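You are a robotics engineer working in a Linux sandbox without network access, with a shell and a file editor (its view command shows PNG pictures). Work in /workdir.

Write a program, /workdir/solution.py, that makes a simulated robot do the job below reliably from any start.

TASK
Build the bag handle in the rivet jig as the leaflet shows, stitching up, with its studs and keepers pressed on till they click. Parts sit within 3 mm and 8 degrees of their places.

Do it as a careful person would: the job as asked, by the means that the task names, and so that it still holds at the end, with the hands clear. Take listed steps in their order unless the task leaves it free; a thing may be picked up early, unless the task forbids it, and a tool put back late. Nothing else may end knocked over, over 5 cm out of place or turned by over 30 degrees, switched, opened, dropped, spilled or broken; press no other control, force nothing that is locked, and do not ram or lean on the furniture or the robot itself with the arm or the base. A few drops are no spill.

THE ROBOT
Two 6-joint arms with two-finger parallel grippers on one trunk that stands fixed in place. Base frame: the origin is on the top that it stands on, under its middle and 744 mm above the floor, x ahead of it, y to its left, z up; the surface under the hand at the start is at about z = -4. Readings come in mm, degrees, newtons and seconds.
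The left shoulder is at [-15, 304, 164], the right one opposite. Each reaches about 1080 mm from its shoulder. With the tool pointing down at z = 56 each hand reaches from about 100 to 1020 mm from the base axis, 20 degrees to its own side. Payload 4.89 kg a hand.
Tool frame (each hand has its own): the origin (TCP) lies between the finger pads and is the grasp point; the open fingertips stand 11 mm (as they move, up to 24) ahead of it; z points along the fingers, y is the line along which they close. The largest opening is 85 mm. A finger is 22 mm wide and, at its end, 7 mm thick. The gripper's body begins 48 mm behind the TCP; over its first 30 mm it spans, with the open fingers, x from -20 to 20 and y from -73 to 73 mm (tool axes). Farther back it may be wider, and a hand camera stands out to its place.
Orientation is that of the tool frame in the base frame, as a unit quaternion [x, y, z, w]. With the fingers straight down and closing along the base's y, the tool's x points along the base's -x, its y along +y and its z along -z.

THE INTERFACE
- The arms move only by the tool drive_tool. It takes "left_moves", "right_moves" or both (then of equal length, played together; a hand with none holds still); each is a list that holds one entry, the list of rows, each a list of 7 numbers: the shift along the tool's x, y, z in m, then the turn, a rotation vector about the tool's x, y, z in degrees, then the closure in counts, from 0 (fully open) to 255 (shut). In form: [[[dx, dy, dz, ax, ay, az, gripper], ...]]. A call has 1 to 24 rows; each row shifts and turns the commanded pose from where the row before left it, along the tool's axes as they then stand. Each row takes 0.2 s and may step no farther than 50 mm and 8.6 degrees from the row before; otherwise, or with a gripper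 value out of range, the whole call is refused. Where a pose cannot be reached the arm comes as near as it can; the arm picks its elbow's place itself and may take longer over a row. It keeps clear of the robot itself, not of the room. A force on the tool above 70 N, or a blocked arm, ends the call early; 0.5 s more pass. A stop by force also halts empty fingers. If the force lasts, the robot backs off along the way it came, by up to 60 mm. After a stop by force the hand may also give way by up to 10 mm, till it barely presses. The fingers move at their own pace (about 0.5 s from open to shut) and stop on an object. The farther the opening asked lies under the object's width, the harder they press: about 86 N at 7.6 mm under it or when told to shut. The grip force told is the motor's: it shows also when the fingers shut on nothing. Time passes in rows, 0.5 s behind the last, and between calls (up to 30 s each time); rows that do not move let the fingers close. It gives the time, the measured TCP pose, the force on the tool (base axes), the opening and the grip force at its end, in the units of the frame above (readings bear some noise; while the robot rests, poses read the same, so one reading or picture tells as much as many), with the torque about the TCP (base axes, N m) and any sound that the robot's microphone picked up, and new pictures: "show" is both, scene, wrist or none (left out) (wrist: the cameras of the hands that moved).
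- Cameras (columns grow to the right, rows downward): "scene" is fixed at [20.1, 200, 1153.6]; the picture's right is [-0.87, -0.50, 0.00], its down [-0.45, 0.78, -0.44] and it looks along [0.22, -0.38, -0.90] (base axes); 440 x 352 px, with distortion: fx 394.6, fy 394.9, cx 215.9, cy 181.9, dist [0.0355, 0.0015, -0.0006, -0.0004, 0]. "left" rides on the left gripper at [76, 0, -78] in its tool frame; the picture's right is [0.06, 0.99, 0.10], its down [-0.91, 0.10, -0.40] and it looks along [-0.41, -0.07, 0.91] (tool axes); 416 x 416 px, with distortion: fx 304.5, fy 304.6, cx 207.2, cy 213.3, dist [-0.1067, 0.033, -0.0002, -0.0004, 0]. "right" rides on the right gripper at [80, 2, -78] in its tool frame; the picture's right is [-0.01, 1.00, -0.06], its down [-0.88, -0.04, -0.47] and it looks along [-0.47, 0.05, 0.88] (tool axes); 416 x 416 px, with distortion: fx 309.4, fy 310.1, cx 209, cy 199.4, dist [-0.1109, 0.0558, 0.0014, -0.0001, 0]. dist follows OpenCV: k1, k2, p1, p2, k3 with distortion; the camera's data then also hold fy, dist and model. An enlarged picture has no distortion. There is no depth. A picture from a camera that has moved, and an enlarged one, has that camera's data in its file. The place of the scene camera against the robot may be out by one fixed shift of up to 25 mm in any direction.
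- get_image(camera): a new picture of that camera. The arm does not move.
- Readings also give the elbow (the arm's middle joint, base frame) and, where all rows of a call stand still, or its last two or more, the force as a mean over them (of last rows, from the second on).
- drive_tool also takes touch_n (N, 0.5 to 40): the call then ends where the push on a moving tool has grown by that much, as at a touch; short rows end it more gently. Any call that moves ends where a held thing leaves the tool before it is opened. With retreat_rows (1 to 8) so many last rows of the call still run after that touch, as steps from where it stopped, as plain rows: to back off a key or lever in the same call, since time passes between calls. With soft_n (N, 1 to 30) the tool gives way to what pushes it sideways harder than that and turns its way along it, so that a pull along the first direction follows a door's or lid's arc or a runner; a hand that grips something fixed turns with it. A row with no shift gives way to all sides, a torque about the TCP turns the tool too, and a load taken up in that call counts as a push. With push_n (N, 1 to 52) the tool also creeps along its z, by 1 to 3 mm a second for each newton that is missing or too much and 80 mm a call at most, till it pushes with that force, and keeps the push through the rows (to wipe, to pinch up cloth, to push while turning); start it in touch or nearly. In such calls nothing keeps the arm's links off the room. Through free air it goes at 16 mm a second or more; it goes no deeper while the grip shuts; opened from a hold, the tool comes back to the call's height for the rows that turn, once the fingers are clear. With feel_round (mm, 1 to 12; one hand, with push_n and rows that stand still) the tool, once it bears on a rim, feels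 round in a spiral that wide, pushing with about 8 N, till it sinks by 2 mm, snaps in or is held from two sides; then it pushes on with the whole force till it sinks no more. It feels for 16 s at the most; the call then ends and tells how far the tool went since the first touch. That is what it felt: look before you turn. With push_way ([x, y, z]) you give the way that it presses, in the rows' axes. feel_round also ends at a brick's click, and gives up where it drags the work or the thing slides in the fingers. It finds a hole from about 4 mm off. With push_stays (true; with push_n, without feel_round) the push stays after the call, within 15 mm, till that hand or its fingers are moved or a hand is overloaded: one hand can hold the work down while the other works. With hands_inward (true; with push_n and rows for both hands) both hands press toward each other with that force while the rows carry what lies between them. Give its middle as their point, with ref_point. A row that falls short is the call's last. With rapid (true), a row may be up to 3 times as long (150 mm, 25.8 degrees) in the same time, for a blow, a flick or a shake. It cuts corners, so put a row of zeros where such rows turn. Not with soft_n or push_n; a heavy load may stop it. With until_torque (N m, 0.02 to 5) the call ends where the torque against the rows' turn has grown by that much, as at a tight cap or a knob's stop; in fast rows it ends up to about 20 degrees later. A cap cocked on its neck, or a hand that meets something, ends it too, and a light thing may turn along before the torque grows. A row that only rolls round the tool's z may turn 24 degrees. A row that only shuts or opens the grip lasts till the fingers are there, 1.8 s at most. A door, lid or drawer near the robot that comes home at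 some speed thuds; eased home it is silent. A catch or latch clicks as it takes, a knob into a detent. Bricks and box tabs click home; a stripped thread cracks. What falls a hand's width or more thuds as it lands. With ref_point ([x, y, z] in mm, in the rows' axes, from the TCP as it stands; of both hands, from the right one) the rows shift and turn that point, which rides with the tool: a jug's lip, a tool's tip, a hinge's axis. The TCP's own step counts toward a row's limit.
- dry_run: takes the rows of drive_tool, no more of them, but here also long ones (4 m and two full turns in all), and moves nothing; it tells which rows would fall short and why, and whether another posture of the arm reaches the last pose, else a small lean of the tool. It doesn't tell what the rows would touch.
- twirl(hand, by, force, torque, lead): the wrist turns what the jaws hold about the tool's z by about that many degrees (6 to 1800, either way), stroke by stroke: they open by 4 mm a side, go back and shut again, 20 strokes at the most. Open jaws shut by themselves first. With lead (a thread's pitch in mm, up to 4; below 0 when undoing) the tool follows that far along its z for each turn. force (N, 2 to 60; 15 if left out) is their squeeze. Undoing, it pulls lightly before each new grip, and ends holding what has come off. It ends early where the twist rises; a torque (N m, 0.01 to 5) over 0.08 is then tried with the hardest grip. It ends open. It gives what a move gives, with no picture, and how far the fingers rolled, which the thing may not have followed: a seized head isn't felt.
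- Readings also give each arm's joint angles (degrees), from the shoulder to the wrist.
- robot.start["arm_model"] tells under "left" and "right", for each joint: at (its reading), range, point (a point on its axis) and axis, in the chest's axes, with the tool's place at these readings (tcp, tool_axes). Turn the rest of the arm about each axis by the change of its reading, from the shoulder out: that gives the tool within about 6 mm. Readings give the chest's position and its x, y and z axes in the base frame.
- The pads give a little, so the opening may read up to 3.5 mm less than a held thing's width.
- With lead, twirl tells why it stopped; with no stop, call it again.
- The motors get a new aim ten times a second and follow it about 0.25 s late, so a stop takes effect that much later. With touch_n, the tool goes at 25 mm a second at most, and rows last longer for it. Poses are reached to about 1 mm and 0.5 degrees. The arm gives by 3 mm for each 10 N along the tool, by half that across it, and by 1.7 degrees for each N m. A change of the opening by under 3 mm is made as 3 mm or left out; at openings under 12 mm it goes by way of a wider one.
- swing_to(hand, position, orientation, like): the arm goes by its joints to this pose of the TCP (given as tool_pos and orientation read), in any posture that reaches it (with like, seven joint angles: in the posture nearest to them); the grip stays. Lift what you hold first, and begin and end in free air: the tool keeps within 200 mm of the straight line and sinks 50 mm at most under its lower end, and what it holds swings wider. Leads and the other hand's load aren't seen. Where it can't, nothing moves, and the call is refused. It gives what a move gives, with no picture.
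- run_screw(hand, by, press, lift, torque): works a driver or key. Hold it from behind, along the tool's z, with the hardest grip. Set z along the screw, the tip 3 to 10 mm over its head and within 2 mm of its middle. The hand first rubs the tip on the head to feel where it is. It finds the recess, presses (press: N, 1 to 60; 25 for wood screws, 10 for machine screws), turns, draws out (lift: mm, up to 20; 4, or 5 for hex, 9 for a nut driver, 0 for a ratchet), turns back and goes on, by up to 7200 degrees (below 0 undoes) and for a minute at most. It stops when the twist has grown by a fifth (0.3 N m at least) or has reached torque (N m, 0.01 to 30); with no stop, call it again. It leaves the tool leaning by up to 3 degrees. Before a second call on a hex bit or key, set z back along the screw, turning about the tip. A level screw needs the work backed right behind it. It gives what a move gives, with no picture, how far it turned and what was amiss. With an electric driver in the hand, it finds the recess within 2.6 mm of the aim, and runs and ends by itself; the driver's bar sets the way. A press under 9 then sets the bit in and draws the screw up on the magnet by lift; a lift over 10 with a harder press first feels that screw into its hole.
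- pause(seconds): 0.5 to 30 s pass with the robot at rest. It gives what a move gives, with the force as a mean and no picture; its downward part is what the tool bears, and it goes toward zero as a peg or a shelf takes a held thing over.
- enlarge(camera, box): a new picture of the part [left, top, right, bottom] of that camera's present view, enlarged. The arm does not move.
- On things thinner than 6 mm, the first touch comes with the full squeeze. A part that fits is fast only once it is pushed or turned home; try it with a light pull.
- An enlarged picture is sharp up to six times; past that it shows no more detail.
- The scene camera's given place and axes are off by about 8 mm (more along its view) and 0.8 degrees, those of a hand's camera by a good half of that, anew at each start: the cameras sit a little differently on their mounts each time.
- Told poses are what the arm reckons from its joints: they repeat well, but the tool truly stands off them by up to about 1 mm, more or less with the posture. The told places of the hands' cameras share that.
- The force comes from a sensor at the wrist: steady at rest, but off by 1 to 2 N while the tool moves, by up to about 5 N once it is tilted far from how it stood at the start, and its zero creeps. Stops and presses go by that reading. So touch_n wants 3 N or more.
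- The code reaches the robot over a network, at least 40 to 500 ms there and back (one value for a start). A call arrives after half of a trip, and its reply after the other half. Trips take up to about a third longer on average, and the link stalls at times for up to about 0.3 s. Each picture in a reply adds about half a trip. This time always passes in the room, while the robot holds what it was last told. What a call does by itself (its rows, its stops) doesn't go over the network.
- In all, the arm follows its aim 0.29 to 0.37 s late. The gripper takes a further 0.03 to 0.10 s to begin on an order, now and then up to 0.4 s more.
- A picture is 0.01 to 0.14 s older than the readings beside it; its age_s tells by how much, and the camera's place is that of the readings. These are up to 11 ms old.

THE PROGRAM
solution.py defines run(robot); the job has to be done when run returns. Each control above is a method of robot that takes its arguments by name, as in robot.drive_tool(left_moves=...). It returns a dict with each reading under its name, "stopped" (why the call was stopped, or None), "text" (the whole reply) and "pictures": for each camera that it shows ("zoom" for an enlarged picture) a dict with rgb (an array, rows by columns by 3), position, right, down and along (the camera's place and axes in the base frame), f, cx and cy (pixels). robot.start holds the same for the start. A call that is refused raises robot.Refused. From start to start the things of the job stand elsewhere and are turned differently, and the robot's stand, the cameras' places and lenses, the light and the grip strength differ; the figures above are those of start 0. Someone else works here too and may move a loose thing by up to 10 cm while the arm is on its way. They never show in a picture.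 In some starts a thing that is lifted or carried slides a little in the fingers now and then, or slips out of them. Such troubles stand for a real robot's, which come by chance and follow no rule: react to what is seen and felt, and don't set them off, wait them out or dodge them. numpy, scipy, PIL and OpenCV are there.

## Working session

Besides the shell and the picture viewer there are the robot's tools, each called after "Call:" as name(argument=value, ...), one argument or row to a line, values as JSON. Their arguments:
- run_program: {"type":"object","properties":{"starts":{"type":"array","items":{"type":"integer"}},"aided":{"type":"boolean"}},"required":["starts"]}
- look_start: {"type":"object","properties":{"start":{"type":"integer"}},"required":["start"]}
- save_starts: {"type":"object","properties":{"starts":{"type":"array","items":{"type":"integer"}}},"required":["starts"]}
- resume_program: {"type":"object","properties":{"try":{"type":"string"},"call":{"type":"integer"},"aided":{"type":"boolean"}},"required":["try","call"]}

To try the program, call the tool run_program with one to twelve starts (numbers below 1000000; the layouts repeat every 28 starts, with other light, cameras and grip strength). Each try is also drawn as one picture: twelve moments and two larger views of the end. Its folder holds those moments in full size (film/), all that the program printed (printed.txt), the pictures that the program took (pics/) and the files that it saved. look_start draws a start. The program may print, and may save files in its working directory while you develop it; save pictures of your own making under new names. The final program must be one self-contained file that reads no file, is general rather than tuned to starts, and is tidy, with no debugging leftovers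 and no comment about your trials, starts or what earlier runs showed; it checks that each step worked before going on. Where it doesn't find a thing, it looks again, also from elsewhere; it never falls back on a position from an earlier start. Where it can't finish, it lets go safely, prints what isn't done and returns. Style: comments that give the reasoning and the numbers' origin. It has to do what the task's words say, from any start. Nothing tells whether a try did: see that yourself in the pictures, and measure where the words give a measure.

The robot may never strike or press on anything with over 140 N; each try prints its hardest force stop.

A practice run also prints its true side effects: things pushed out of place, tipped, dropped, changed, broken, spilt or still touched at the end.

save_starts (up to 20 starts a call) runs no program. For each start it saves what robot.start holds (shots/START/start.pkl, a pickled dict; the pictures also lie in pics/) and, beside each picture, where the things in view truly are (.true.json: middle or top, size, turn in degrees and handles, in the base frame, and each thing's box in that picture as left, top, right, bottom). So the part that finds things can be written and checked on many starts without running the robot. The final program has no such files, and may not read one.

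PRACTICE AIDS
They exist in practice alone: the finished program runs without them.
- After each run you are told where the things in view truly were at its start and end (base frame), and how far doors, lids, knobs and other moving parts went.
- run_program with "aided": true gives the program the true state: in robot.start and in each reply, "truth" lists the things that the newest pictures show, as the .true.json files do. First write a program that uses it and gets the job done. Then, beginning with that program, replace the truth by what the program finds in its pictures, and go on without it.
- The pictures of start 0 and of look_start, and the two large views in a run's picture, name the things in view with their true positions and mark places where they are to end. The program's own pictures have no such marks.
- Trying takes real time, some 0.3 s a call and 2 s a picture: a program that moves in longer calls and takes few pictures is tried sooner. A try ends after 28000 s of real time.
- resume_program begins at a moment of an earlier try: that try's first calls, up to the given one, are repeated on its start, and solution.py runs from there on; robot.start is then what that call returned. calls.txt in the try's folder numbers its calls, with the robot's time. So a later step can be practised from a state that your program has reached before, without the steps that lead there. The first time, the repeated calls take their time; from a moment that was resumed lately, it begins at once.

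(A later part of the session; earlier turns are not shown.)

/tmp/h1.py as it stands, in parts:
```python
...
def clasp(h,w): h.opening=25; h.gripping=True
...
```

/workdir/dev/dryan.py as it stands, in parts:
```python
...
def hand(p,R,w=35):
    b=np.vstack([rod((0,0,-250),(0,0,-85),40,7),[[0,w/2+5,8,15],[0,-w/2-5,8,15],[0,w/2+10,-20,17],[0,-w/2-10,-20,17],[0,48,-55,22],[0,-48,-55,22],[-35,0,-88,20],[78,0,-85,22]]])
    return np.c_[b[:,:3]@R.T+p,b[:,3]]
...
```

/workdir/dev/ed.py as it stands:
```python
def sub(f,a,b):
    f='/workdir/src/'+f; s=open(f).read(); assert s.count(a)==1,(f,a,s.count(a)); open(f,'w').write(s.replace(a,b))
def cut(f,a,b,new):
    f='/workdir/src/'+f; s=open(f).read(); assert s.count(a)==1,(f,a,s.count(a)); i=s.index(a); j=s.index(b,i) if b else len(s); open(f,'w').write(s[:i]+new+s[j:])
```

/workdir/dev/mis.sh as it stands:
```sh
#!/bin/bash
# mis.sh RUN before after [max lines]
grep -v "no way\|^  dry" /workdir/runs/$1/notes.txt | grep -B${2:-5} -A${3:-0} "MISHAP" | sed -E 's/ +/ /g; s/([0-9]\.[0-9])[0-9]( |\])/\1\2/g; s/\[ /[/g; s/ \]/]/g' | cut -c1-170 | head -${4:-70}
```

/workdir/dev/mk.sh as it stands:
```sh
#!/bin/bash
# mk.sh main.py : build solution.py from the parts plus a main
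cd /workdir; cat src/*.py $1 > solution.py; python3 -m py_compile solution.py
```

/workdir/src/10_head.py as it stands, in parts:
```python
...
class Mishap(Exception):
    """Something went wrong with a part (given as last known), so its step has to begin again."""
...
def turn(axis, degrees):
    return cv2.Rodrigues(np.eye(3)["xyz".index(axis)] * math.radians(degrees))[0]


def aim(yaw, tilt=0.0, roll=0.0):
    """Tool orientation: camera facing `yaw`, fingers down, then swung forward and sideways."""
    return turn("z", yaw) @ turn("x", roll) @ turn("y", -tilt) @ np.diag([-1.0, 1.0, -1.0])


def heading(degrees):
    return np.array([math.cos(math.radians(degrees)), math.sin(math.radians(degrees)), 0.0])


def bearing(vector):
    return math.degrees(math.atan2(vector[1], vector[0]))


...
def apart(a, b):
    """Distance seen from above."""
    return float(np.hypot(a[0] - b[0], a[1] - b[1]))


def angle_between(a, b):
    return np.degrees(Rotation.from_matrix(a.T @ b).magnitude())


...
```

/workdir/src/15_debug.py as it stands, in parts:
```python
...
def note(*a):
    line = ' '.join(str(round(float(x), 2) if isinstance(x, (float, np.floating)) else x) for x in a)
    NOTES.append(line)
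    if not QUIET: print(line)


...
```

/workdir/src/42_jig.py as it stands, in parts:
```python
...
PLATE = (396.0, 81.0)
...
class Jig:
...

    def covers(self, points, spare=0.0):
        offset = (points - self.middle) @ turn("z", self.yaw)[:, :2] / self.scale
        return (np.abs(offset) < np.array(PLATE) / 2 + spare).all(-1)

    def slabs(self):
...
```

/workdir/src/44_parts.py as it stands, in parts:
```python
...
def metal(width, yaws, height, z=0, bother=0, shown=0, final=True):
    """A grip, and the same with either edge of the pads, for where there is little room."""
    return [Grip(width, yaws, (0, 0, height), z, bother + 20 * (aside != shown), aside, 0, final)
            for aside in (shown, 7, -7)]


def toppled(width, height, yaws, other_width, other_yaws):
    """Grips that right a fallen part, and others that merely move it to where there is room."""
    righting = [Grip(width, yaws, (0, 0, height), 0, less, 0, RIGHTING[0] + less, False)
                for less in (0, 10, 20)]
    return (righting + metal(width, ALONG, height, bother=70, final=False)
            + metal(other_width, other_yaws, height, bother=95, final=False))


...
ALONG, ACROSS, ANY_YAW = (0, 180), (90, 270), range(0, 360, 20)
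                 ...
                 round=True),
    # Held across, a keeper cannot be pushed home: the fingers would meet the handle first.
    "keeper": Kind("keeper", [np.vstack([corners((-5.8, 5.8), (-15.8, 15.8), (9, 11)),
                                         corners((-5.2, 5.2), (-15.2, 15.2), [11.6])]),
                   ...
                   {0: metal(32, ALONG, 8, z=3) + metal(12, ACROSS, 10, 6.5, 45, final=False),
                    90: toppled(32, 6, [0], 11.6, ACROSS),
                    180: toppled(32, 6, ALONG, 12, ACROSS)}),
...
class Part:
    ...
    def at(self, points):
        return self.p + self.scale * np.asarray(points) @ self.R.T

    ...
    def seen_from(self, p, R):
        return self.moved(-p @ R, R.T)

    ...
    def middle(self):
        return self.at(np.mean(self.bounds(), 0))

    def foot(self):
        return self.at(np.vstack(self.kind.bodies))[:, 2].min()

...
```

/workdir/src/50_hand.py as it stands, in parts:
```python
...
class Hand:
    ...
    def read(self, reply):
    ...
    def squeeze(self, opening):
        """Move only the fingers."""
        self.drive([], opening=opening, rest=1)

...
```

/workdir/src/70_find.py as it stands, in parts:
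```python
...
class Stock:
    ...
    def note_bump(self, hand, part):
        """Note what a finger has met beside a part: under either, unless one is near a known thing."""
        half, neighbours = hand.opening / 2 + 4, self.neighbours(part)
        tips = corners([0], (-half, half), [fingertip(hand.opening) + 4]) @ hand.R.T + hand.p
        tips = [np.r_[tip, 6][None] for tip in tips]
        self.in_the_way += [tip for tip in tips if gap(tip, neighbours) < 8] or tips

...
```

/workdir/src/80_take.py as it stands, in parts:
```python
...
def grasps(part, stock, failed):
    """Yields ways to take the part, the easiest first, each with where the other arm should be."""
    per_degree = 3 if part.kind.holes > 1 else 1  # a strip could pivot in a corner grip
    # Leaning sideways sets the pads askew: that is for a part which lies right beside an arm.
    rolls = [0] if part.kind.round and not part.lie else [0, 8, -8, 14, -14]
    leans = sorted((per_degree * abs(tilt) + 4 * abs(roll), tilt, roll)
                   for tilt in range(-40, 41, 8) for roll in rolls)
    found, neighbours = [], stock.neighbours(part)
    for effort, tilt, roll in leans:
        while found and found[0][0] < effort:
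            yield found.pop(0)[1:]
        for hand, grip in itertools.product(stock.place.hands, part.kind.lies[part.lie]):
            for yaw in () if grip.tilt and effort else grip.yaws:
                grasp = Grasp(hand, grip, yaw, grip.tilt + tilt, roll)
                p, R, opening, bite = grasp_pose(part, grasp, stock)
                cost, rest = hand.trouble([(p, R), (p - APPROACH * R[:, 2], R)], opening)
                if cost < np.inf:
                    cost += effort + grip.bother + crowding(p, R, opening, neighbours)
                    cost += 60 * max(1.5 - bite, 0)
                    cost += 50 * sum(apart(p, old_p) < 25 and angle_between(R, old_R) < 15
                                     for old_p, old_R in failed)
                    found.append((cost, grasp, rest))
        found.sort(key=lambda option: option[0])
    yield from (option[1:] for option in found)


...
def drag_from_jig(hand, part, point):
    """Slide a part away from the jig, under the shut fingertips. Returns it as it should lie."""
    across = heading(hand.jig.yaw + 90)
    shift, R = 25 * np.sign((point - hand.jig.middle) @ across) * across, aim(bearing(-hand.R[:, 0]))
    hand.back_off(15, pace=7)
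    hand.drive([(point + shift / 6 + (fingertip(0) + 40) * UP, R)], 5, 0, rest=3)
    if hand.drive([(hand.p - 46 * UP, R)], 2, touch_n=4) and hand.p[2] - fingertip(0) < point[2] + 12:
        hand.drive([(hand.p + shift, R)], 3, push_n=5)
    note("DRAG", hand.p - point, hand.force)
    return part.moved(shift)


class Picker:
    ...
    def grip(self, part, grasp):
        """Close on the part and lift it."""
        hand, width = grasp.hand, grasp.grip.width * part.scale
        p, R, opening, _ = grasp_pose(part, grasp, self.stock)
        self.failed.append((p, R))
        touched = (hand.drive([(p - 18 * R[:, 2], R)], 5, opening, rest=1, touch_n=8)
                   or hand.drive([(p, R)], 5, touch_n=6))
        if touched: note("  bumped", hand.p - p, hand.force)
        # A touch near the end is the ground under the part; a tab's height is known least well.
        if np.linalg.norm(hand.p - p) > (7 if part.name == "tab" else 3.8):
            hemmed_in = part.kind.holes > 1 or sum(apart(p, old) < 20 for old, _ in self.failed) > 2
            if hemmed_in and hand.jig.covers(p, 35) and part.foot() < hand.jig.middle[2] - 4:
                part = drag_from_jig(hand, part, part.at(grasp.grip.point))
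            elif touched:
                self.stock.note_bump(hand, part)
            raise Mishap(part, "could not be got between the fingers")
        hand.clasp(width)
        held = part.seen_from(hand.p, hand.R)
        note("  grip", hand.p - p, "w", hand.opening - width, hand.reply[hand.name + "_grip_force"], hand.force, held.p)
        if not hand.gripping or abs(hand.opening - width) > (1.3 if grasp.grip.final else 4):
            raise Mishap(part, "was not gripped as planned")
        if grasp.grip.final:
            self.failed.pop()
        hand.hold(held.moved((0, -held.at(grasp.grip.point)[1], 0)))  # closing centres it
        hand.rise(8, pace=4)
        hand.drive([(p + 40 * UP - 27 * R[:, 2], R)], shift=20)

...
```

```bash
cd /workdir && cat > /tmp/e2.py <<'EOF'
exec(open('/workdir/dev/ed.py').read())
sub('42_jig.py','''    def covers(self, points, spare=0.0):
        offset = (points - self.middle) @ turn("z", self.yaw)[:, :2] / self.scale
        return (np.abs(offset) < np.array(PLATE) / 2 + spare).all(-1)
''','''    def offset(self, points):
        """How far the points lie along and across the bar."""
        return (points - self.middle) @ turn("z", self.yaw)[:, :2] / self.scale

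    def covers(self, points, spare=0.0):
        return (np.abs(self.offset(points)) < np.array(PLATE) / 2 + spare).all(-1)

    def outward(self, point):
        """The direction that leads straight away from the edge of the plate nearest to a point."""
        offset = self.offset(point)
        axis = np.argmax(np.abs(offset) - np.array(PLATE) / 2)
        return np.sign(offset[axis]) * heading(self.yaw + 90 * axis)
''')
sub('80_take.py','''    across = heading(hand.jig.yaw + 90)
    shift, R = 25 * np.sign((point - hand.jig.middle) @ across) * across, aim(bearing(-hand.R[:, 0]))
''','''    shift, R = 25 * hand.jig.outward(point), aim(bearing(-hand.R[:, 0]))
''')
sub('44_parts.py','''def toppled(width, height, yaws, other_width, other_yaws):''','''def toppled(width, height, yaws, other_width, other_yaws, other_places=(0,)):''')
sub('44_parts.py','''    return (righting + metal(width, ALONG, height, bother=70, final=False)
            + metal(other_width, other_yaws, height, bother=95, final=False))
''','''    others = [grip._replace(point=(0, y, height)) for y in other_places
              for grip in metal(other_width, other_yaws, height, bother=95, final=False)]
    return righting + metal(width, ALONG, height, bother=70, final=False) + others
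''')
sub('44_parts.py','''90: toppled(32, 6, [0], 11.6, ACROSS),''','''90: toppled(32, 6, [0], 11.6, ACROSS, (-14, 14)),''')
sub('44_parts.py','''    # Held across, a keeper cannot be pushed home: the fingers would meet the handle first.
''','''    # Held across, a keeper cannot be pushed home: the fingers would meet the handle first. On its
    # side it is held across at a leg, for in the middle a pad would pass between the legs.
''')
sub('80_take.py','''                    cost += 50 * sum(apart(p, old_p) < 25 and angle_between(R, old_R) < 15
                                     for old_p, old_R in failed)
''','''                    # After a failure, lean otherwise; after several, close from other sides.
                    cost += sum(30 * (angle_between(R, old_R) < 15)
                                + 20 * (abs(R[:, 1] @ old_R[:, 1]) > 0.95)
                                for old_p, old_R in failed if apart(p, old_p) < 25)
''')
cut('80_take.py','''        # A touch near the end is the ground''','''        if grasp.grip.final:
            self.failed.pop()''','''        # A touch near the end is the ground under the part; a tab's height is known least well.
        short = np.linalg.norm(hand.p - p) > (7 if part.name == "tab" else 3.8)
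        if not short:
            hand.clasp(width)
        held = part.seen_from(hand.p, hand.R)
        note("  grip", hand.p - p, "w", hand.opening - width, hand.reply[hand.name + "_grip_force"], hand.force, held.p)
        if short or not hand.gripping or abs(hand.opening - width) > (1.3 if grasp.grip.final else 4):
            # There is only one way to grip a strip; for the other parts three are tried.
            hemmed_in = (short and part.kind.holes > 1
                         or sum(apart(p, old) < 25 for old, _ in self.failed) > 2)
            if hemmed_in and hand.jig.covers(p, 35) and part.foot() < hand.jig.middle[2] - 4:
                hand.squeeze(opening)
                part = drag_from_jig(hand, part, part.at(grasp.grip.point))
            elif short and touched:
                self.stock.note_bump(hand, part)
            raise Mishap(part, "could not be got between the fingers")
''')
EOF
python3 /tmp/e2.py && sed -n '/def grip(self/,/def take/p' src/80_take.py; cat dev/mkres.py dev/x_up.py
```

```text
    def grip(self, part, grasp):
        """Close on the part and lift it."""
        hand, width = grasp.hand, grasp.grip.width * part.scale
        p, R, opening, _ = grasp_pose(part, grasp, self.stock)
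        self.failed.append((p, R))
        touched = (hand.drive([(p - 18 * R[:, 2], R)], 5, opening, rest=1, touch_n=8)
                   or hand.drive([(p, R)], 5, touch_n=6))
        if touched: note("  bumped", hand.p - p, hand.force)
        # A touch near the end is the ground under the part; a tab's height is known least well.
        short = np.linalg.norm(hand.p - p) > (7 if part.name == "tab" else 3.8)
        if not short:
            hand.clasp(width)
        held = part.seen_from(hand.p, hand.R)
        note("  grip", hand.p - p, "w", hand.opening - width, hand.reply[hand.name + "_grip_force"], hand.force, held.p)
        if short or not hand.gripping or abs(hand.opening - width) > (1.3 if grasp.grip.final else 4):
            # There is only one way to grip a strip; for the other parts three are tried.
            hemmed_in = (short and part.kind.holes > 1
                         or sum(apart(p, old) < 25 for old, _ in self.failed) > 2)
            if hemmed_in and hand.jig.covers(p, 35) and part.foot() < hand.jig.middle[2] - 4:
                hand.squeeze(opening)
                part = drag_from_jig(hand, part, part.at(grasp.grip.point))
            elif short and touched:
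                self.stock.note_bump(hand, part)
            raise Mishap(part, "could not be got between the fingers")
        if grasp.grip.final:
            self.failed.pop()
        hand.hold(held.moved((0, -held.at(grasp.grip.point)[1], 0)))  # closing centres it
        hand.rise(8, pace=4)
        hand.drive([(p + 40 * UP - 27 * R[:, 2], R)], shift=20)

    def take(self, name, goals):
# mkres.py RUN TIME [extra.py]: writes dev/main_r.py that restores the state at that time (hands empty); prints the call number
import pickle,re,sys,numpy as np
run,t=sys.argv[1],float(sys.argv[2]); d='/workdir/runs/'+run
log=pickle.load(open(d+'/log.pkl','rb')); notes=open(d+'/notes.txt').read()
sheet=[float(x) for x in re.search(r'^leaflet \[(.*?)\]',notes,re.M).group(1).split()]
order=re.search(r'^leaflet .*\] \S+ (.*)',notes,re.M).group(1)
reach={n:max(float(a),float(b)) for n,a,b in re.findall(r'^border (\w+) (\S+) (\S+)',notes,re.M)}
H={e['hand']:(np.round(e['error'],4).tolist(),np.round(e['grey'],4).tolist(),np.round(e['jig'],4).tolist()) for e in log if e['grey'] is not None}
built=[(b[0],np.round(b[1],2).tolist(),float(np.degrees(np.arctan2(b[2][1,0],b[2][0,0])))) for b in next(e for e in log if 'built' in e and e['t']>=t)['built']]
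call=[int(l.split()[0]) for l in open(d+'/calls.txt') if l[0].isdigit() and float(l.split()[1])<=t+0.05][-1]
extra=open(sys.argv[3]).read() if len(sys.argv)>3 else 'def go(builder):\n    builder.build()\n'
open('/workdir/dev/main_r.py','w').write(f'''{extra}
def run(robot):
    global QUIET
    QUIET = True
    robot.start["pictures"] = {{n: robot.get_image(camera=n)["pictures"][n] for n in ("left", "right")}}
    place = Workplace(robot)
    for hand in place.hands:
        e, g, j = {H}[hand.name]
        hand.camera_error, hand.grey, hand.jig, hand.asked_opening = np.array(e), np.array(g), Jig(j), hand.opening
    place.side_border = lambda side, outward: [*-outward, {reach}[side.hand.name]]
    place.fence(np.array({sheet}), [hand.preview() for hand in place.hands])
    place.table, place.scale = hand.jig.table, hand.jig.scale
    builder = Builder(place, {order})
    for seat, (name, p, yaw) in zip(builder.steps, {built}):
        builder.stock.built[seat] = Part(name, np.array(p), turn("z", yaw), place.scale)
        KIT[name] -= 1
    try:
        go(builder)
        print("done", round(builder.picker.hand.reply["t"]))
    except Failed as reason:
        print("FAILED", reason)
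    finally:
        pickle.dump(LOG, open('log.pkl', 'wb')); pickle.dump(TRACE, open('trace.pkl', 'wb')); open('notes.txt', 'w').write('\\n'.join(NOTES) + '\\n')
''')
print('call',call,'built',len(built))
def go(builder):
    builder.stock.upset = True
    s = builder.stock
    builder.picker.vacated = [Part("post", np.array([x, y, s.jig.table]), np.eye(3), s.jig.scale) for x, y in ((618,-341),(432,68),(430,-396),(368,-157),(466,-318),(397,-545),(539,-357),(406,-431))]
    builder.build()
```

```bash
cd /workdir && python3 dev/mkres.py 049_start236 1184.7 dev/x_up.py && dev/mk.sh dev/main_r.py; dev/mis.sh 049_start230 6 8 | cut -c1-190 | sed -n 30,75p
```

```text
call 728 built 16
set down post [438.1 214.1 10.2] 23.3 380.8
hover post 1.0 [439.2 213.2 1.0] right 0 5.8 0 (340, 0, 0) t 386.9
--
check 64 post [-0.6 0.0 -0.0] turn 0.0 0.0 trust 0.77
check 65 post [-1.0 0.1 -0.2] turn 0.2 0.2 trust 0.75
 >> 475.1 stopped in row 21 (left hand): the held thing left the tool
check 66 beige [-3.8 -0.2 -5.0] turn 0.8 0.8 trust 0.62
check 67 beige [3.0 0.9 -2.7] turn 0.4 0.4 trust 0.43
check 68 beige [3.0 -0.0 -5.2] turn 0.5 0.5 trust 0.59
MISHAP the beige strip is not seen in its seat [267. 105.7 105.9] 488.0
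view 69 left [385.1 69.5 301.9] 961 t 497.1
view 70 left [103.4 60.0 316.9] 864 t 503.5
hover beige 1.0 [266.8 105.8 20.8] right 0 25 0 (0, 0, 0) t 509.4
inspect 71 beige [267. 102.8 16.3] [0.2 -3.0 -4.5] yaw 0.2 slant 0.0 trust 0.0 0.0 stray
hover beige 0.7 [339.7 107.8 17.3] right 0 25 0 (0, 0, 0) t 514.5
inspect 72 beige [342.2 106.5 12.2] [2.5 -1.2 -5.0] yaw -1.2 slant 5.2 trust 0.5 1.0 
 grip [0.3 -0.2 -0.0] w 0.4 18.3 [0.6 0.8 0.3] [-0.4 0.1 21.6]
held 73 [-0.6 -0.1 21.8] [-0.1 -0.1 0.2] [-0.0 0.1 0.0] trust 0.8 0.8 w 24.6
--
check 75 post [0.3 -0.1 -0.0] turn 0.0 0.0 trust 0.77
check 76 post [-0.3 -0.1 0.0] turn 0.1 0.1 trust 0.79
check 77 post [-0.1 0.3 0.0] turn 0.1 0.1 trust 0.92
check 78 post [0.3 0.0 1.7] turn 50.8 15.5 trust 0.6
check 79 post [0.2 0.4 1.8] turn 17.7 13.5 trust 0.59
check 80 post [-0.1 0.4 1.7] turn 131.9 15.9 trust 0.59
MISHAP the rivet post is no longer in its seat [387.1 -424. 337.3] 534.4
 >> 576.1 stopped in row 21 (right hand): touch
set down beige [313.6 395.0 19.9] 0.3 576.1
view 81 right [378.8 164.4 163.3] 1027 t 596.1
view 82 right [342.0 224.1 187.5] 959 t 606.8
hover post 1.0 [290.1 220.0 17.7] right 0 5.8 4 (220, 0, 0) t 611.4
inspect 83 post [306.3 216.7 14.0] [16.2 -3.3 -3.7] yaw 61.6 slant 103.7 trust 0.0 0.3 stray
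hover post 1.0 [290.1 220.0 17.7] right 0 5.8 4 (220, 0, 0) t 615.1
inspect 84 post [306.2 214.2 14.0] [16.1 -5.8 -3.6] yaw 66.1 slant 103.7 trust 0.0 0.3 stray
```

Call:
resume_program(
  try="049_start236",
  call=728,
)

```text
start 236: the program ran to its end; ended at 1336 s after 82 calls; force stops 0; side effects: none; picture: runs/050_start236/film.png
truly, at the start (base frame, mm): beige lining strip middle [212.0, 215.0, 12.0], turned 30.0 degrees; red core strip middle [134.0, 301.0, 12.0], turned -148.0 degrees; stitched black top strip middle [168.0, 259.0, 12.0], turned 31.0 degrees; brown ring tab middle [276.0, -442.0, 11.0], turned -107.0 degrees; brown ring tab middle [335.0, -427.0, 11.0], turned -75.0 degrees; brass rivet post middle [618.0, -341.0, 1.0], turned -107.0 degrees; brass rivet post middle [432.0, 68.0, 1.0], turned 92.0 degrees; brass rivet post middle [430.0, -396.0, 1.0], turned 163.0 degrees; brass rivet post middle [368.0, -157.0, 1.0], turned -130.0 degrees; brass keeper middle [284.0, -537.0, -3.0], turned 76.0 degrees; brass keeper middle [503.0, -315.0, -3.0], turned 21.0 degrees; silver dome stud middle [466.0, -318.0, -2.0], turned 58.0 degrees; silver dome stud middle [154.0, -97.0, -2.0], turned 70.0 degrees; silver dome stud middle [397.0, -545.0, -2.0], turned 9.0 degrees; silver dome stud middle [539.0, -357.0, -2.0], turned 34.0 degrees; silver dome stud middle [406.0, -431.0, -2.0], turned -30.0 degrees
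truly, at the end (base frame, mm): beige lining strip middle [264.0, -93.0, 14.0], turned 104.0 degrees; red core strip middle [264.0, -94.0, 18.0], turned 104.0 degrees; stitched black top strip middle [264.0, -94.0, 21.0], turned 104.0 degrees; brown ring tab middle [298.0, -224.0, 18.0], turned -76.0 degrees; brown ring tab middle [231.0, 36.0, 18.0], turned 104.0 degrees; brass keeper middle [243.0, -13.0, 20.0], turned 104.0 degrees; brass keeper middle [285.0, -174.0, 20.0], turned -76.0 degrees; silver dome stud middle [265.0, -94.0, 29.0], turned 51.0 degrees; silver dome stud middle [252.0, -43.0, 29.0], turned 58.0 degrees; silver dome stud middle [293.0, -205.0, 29.0], turned 64.0 degrees; silver dome stud middle [236.0, 17.0, 29.0], turned 64.0 degrees; silver dome stud middle [277.0, -144.0, 29.0], turned -9.0 degrees; leather rest middle [170.0, 259.0, 1.0], turned -48.0 degrees; tab rest middle [311.0, -434.0, 0.0], turned -75.0 degrees; leaflet middle [602.0, 25.0, 122.0], turned -81.0 degrees
done 1336
```

```bash
cd /workdir && awk '/^view 82 /{f=1} f' runs/049_start230/notes.txt | cut -c1-170 | grep -v ">>" | sed -n 1,50p
```

```text
view 82 right [342.03 224.18 187.54] 959 t 606.8
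hover post 1.0 [290.12 220.09  17.75] right 0 5.8 4 (220, 0, 0) t 611.4
inspect 83 post [306.32 216.71  14.04] [16.2  -3.38 -3.72] yaw 61.69 slant 103.77 trust 0.0 0.37 stray
hover post 1.0 [290.12 220.09  17.75] right 0 5.8 4 (220, 0, 0) t 615.1
inspect 84 post [306.23 214.27  14.08] [16.11 -5.82 -3.67] yaw 66.12 slant 103.73 trust 0.0 0.36 stray
hover post 0.78 [326.75 215.46   7.32] right 0 5.8 4 (60, 0, 0) t 618.4
inspect 85 post [333.32 214.37  14.03] [ 6.56 -1.09  6.72] yaw 69.1 slant 103.76 trust 0.26 0.6 stray
hover post 0.6 [333.32 214.37  14.03] right 0 13 0 (0, -40, 0) t 630.5
inspect 86 post [332.3  215.31  13.95] [-1.02  0.94 -0.08] yaw 1.19 slant 103.76 trust 0.72 0.72 stray
  grip [-0.57  0.41  0.33] w -0.48 19.4 [-1.7 -1.2 -0.5] [-3.56  0.48 21.96]
set down post [440.01 207.52  10.2 ] 23.33 653.7
hover post 1.0 [440.34 208.91   1.08] right 0 5.8 0 (0, 0, 0) t 659.4
inspect 87 post [440.33 210.62  -0.49] [-0.01  1.7  -1.57] yaw -0.47 slant 0.09 trust 0.55 0.97 stray
  grip [ 0.22 -0.84  0.82] w -0.11 47.3 [0.6 0.4 2.8] [-0.63  0.27 31.39]
set down post [441.49 211.59  -0.69] 0.54 675.9
hover post 1.0 [441.49 211.67  -0.42] right 0 5.8 4 (340, 0, 0) t 680.6
inspect 88 post [441.53 211.84  -0.46] [ 0.04  0.16 -0.05] yaw 0.0 slant 0.0 trust 0.89 0.89 stray
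  grip [0.07 0.3  0.9 ] w -0.11 46.7 [0.5 0.4 0.1] [ 4.41 -0.28 28.54]
held 89 [ 3.73  0.06 29.18] [-0.68  0.12  0.64] [-0.06 -1.68 -0.  ] trust 0.55 0.97 w 5.5
carry post 120.0 yaw -139.97 cost 38.09 38.09
held 90 [ 3.65 -0.39 29.27] [-0.08 -0.45  0.08] [-0.16 -0.05 -0.  ] trust 0.82 0.82 w 5.5
PLACE post [-0.21 -0.37  1.18] [ 1.1 -0.1  0. ]
  felt [ 0.39 -1.87 -0.42] [ 0.7  0.8 -0.6]
check 91 post [-0.7  -0.24  0.24] turn 0.12 0.11 trust 0.88
hover beige 1.0 [313.65 395.07  17.58] left 0 25 0 (0, 0, 0) t 720.5
inspect 92 beige [313.3  394.98  17.99] [-0.35 -0.09  0.41] yaw -0.37 slant 0.0 trust 1.0 1.0 stray
  grip [-0.2   0.52 -0.66] w 0.4 18.9 [-0.2  0.4  0.6] [-0.31 -0.35 21.01]
held 93 [-0.09  0.02 21.14] [ 0.23 -0.    0.13] [ 0.01  0.38 -0.02] trust 0.83 0.83 w 24.6
check 94 post [-0.01 -0.6  -0.28] turn 0.1 0.07 trust 0.75
check 95 post [ 0.23 -0.43 -0.  ] turn 0.19 0.19 trust 0.71
check 96 post [-0.54 -0.26  0.22] turn 0.11 0.11 trust 0.8
check 97 post [-0.75  0.07 -0.03] turn 0.14 0.14 trust 0.79
check 98 post [-0.53 -0.27  0.1 ] turn 0.14 0.14 trust 0.82
carry beige 0 yaw 179.8 cost 7.76 7.76
held 99 [ 0.2   0.49 20.82] [ 0.29  0.47 -0.32] [-0.    0.02  0.02] trust 0.97 0.97 w 24.6
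PLACE beige [-0.13 -0.15  3.93] [ 1.2  0.3 -0.3]
  felt [ 0.87 -0.05 -0.77] [-0.2  0.7  0.6]
check 100 beige [ 0.51 -0.4   1.01] turn 0.37 0.36 trust 0.86
hover core 0.97 [322.27 513.55  17.36] left 0 25 0 (0, 0, 0) t 778.5
inspect 101 core [324.17 514.52  17.53] [1.9  0.97 0.17] yaw -2.0 slant 0.0 trust 0.85 0.85 
  grip [-0.36  0.58 -0.1 ] w 0.0 19.7 [0.  0.5 0.5] [-0.3  -0.44 21.57]
held 102 [-0.25 -0.13 21.84] [ 0.05 -0.14  0.27] [-0.02 -0.42  0.06] trust 0.88 0.88 w 24.2
carry core 0 yaw 179.99 cost 1.49 1.49
held 103 [ 0.2   0.07 22.13] [0.45 0.19 0.28] [-0.01  0.38 -0.1 ] trust 0.88 0.88 w 24.2
PLACE core [ 0.25  0.08 -0.66] [0.5 0.6 2. ]
check 104 core [ 0.35 -0.36 -0.19] turn 0.37 0.33 trust 0.84
hover tab 0.96 [ 124.66 -132.66   17.36] left -8 25 0 (0, 0, 0) t 806.5
inspect 105 tab [ 125.64 -132.06   17.78] [0.98 0.6  0.42] yaw -0.86 slant 0.01 trust 0.92 0.92 
  grip [-0.33 -0.38 -0.25] w 0.0 19.2 [-0.1  0.5  0.1] [-7.15 -0.05 21.45]
held 106 [-7.21 -0.19 21.86] [-0.06 -0.14  0.42] [ 0.  -0.9 -0.2] trust 0.73 0.73 w 24.2
```

```bash
cd /workdir && grep -v ">>\|^view\|press" runs/050_start236/notes.txt | cut -c1-170 | head -30; dev/mk.sh dev/main_y.py && tail -12 solution.py
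```

```text
rests [25, 0, 60, -60, 100, -100, 140, -140]
rests [25, 0, 60, -60, 100, -100, 140, -140]
hover keeper 0.97 [ 349.98 -287.72   -7.59] left 0 12 0 (90, 0, 0) t 1244.5
inspect 6 keeper [ 343.83 -289.89   -1.95] [-6.16 -2.17  5.64] yaw 179.82 slant 89.21 trust 0.66 0.8 stray
hover keeper 0.8 [ 343.83 -289.89   -1.95] left 0 11.6 0 (270, 0, 0) t 1249.4
inspect 7 keeper [ 344.12 -289.9    -2.  ] [ 0.29 -0.01 -0.04] yaw -0.36 slant 89.2 trust 0.71 0.71 stray
  grip [-0.39  0.26 -0.2 ] w -0.25 18.1 [-0.7 -1.3  1.8] [12.85 -5.35 18.9 ]
set down keeper [431.8   72.51  -2.48] 88.65 1269.7
hover keeper 1.0 [431.8   72.51  -2.07] left 0 32 0 (0, -50, 0) t 1276.6
inspect 8 keeper [431.18  72.81  -2.14] [-0.62  0.3  -0.07] yaw 1.25 slant 91.43 trust 0.65 0.76 stray
  grip [0.7  0.61 0.26] w -0.1 20.6 [-1.2 -2.2  0.5] [-3.38 -0.84 25.12]
set down keeper [431.82  68.01  -2.09] 10.41 1298.9
hover keeper 1.0 [432.58  67.37  -7.59] left 0 32 0 (0, 0, 0) t 1303.5
inspect 9 keeper [431.22  67.78  -7.67] [-1.36  0.41 -0.08] yaw 0.89 slant 0.0 trust 0.9 0.9 stray
  grip [-0.12  0.12  0.12] w -0.1 20.4 [-0.3 -0.9  1.9] [-0.1   0.01 26.17]
held 10 [ 0.46  0.07 27.21] [0.56 0.06 1.03] [-0.02  3.47  0.07] trust 0.54 0.83 w 30.4
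carry keeper 87.5 yaw 179.8 cost 0.82 0.82
held 11 [ 0.03  0.5  27.13] [-0.43  0.43 -0.08] [-0.02 -0.1   0.09] trust 0.85 0.85 w 30.4
PLACE keeper [0.7  0.36 0.13] [-0.7 -1.4  4.6]
  eased [243.7 -12.   38.3] [ 1.4 -2.2  4.4]
        with contextlib.suppress(Failed, Mishap, robot.Refused):
            hand.park()


_run = run
def run(robot):
    global QUIET
    QUIET = True
    try:
        _run(robot)
    finally:
        pickle.dump(LOG, open('log.pkl', 'wb')); pickle.dump(TRACE, open('trace.pkl', 'wb')); open('notes.txt', 'w').write('\n'.join(NOTES) + '\n')
```

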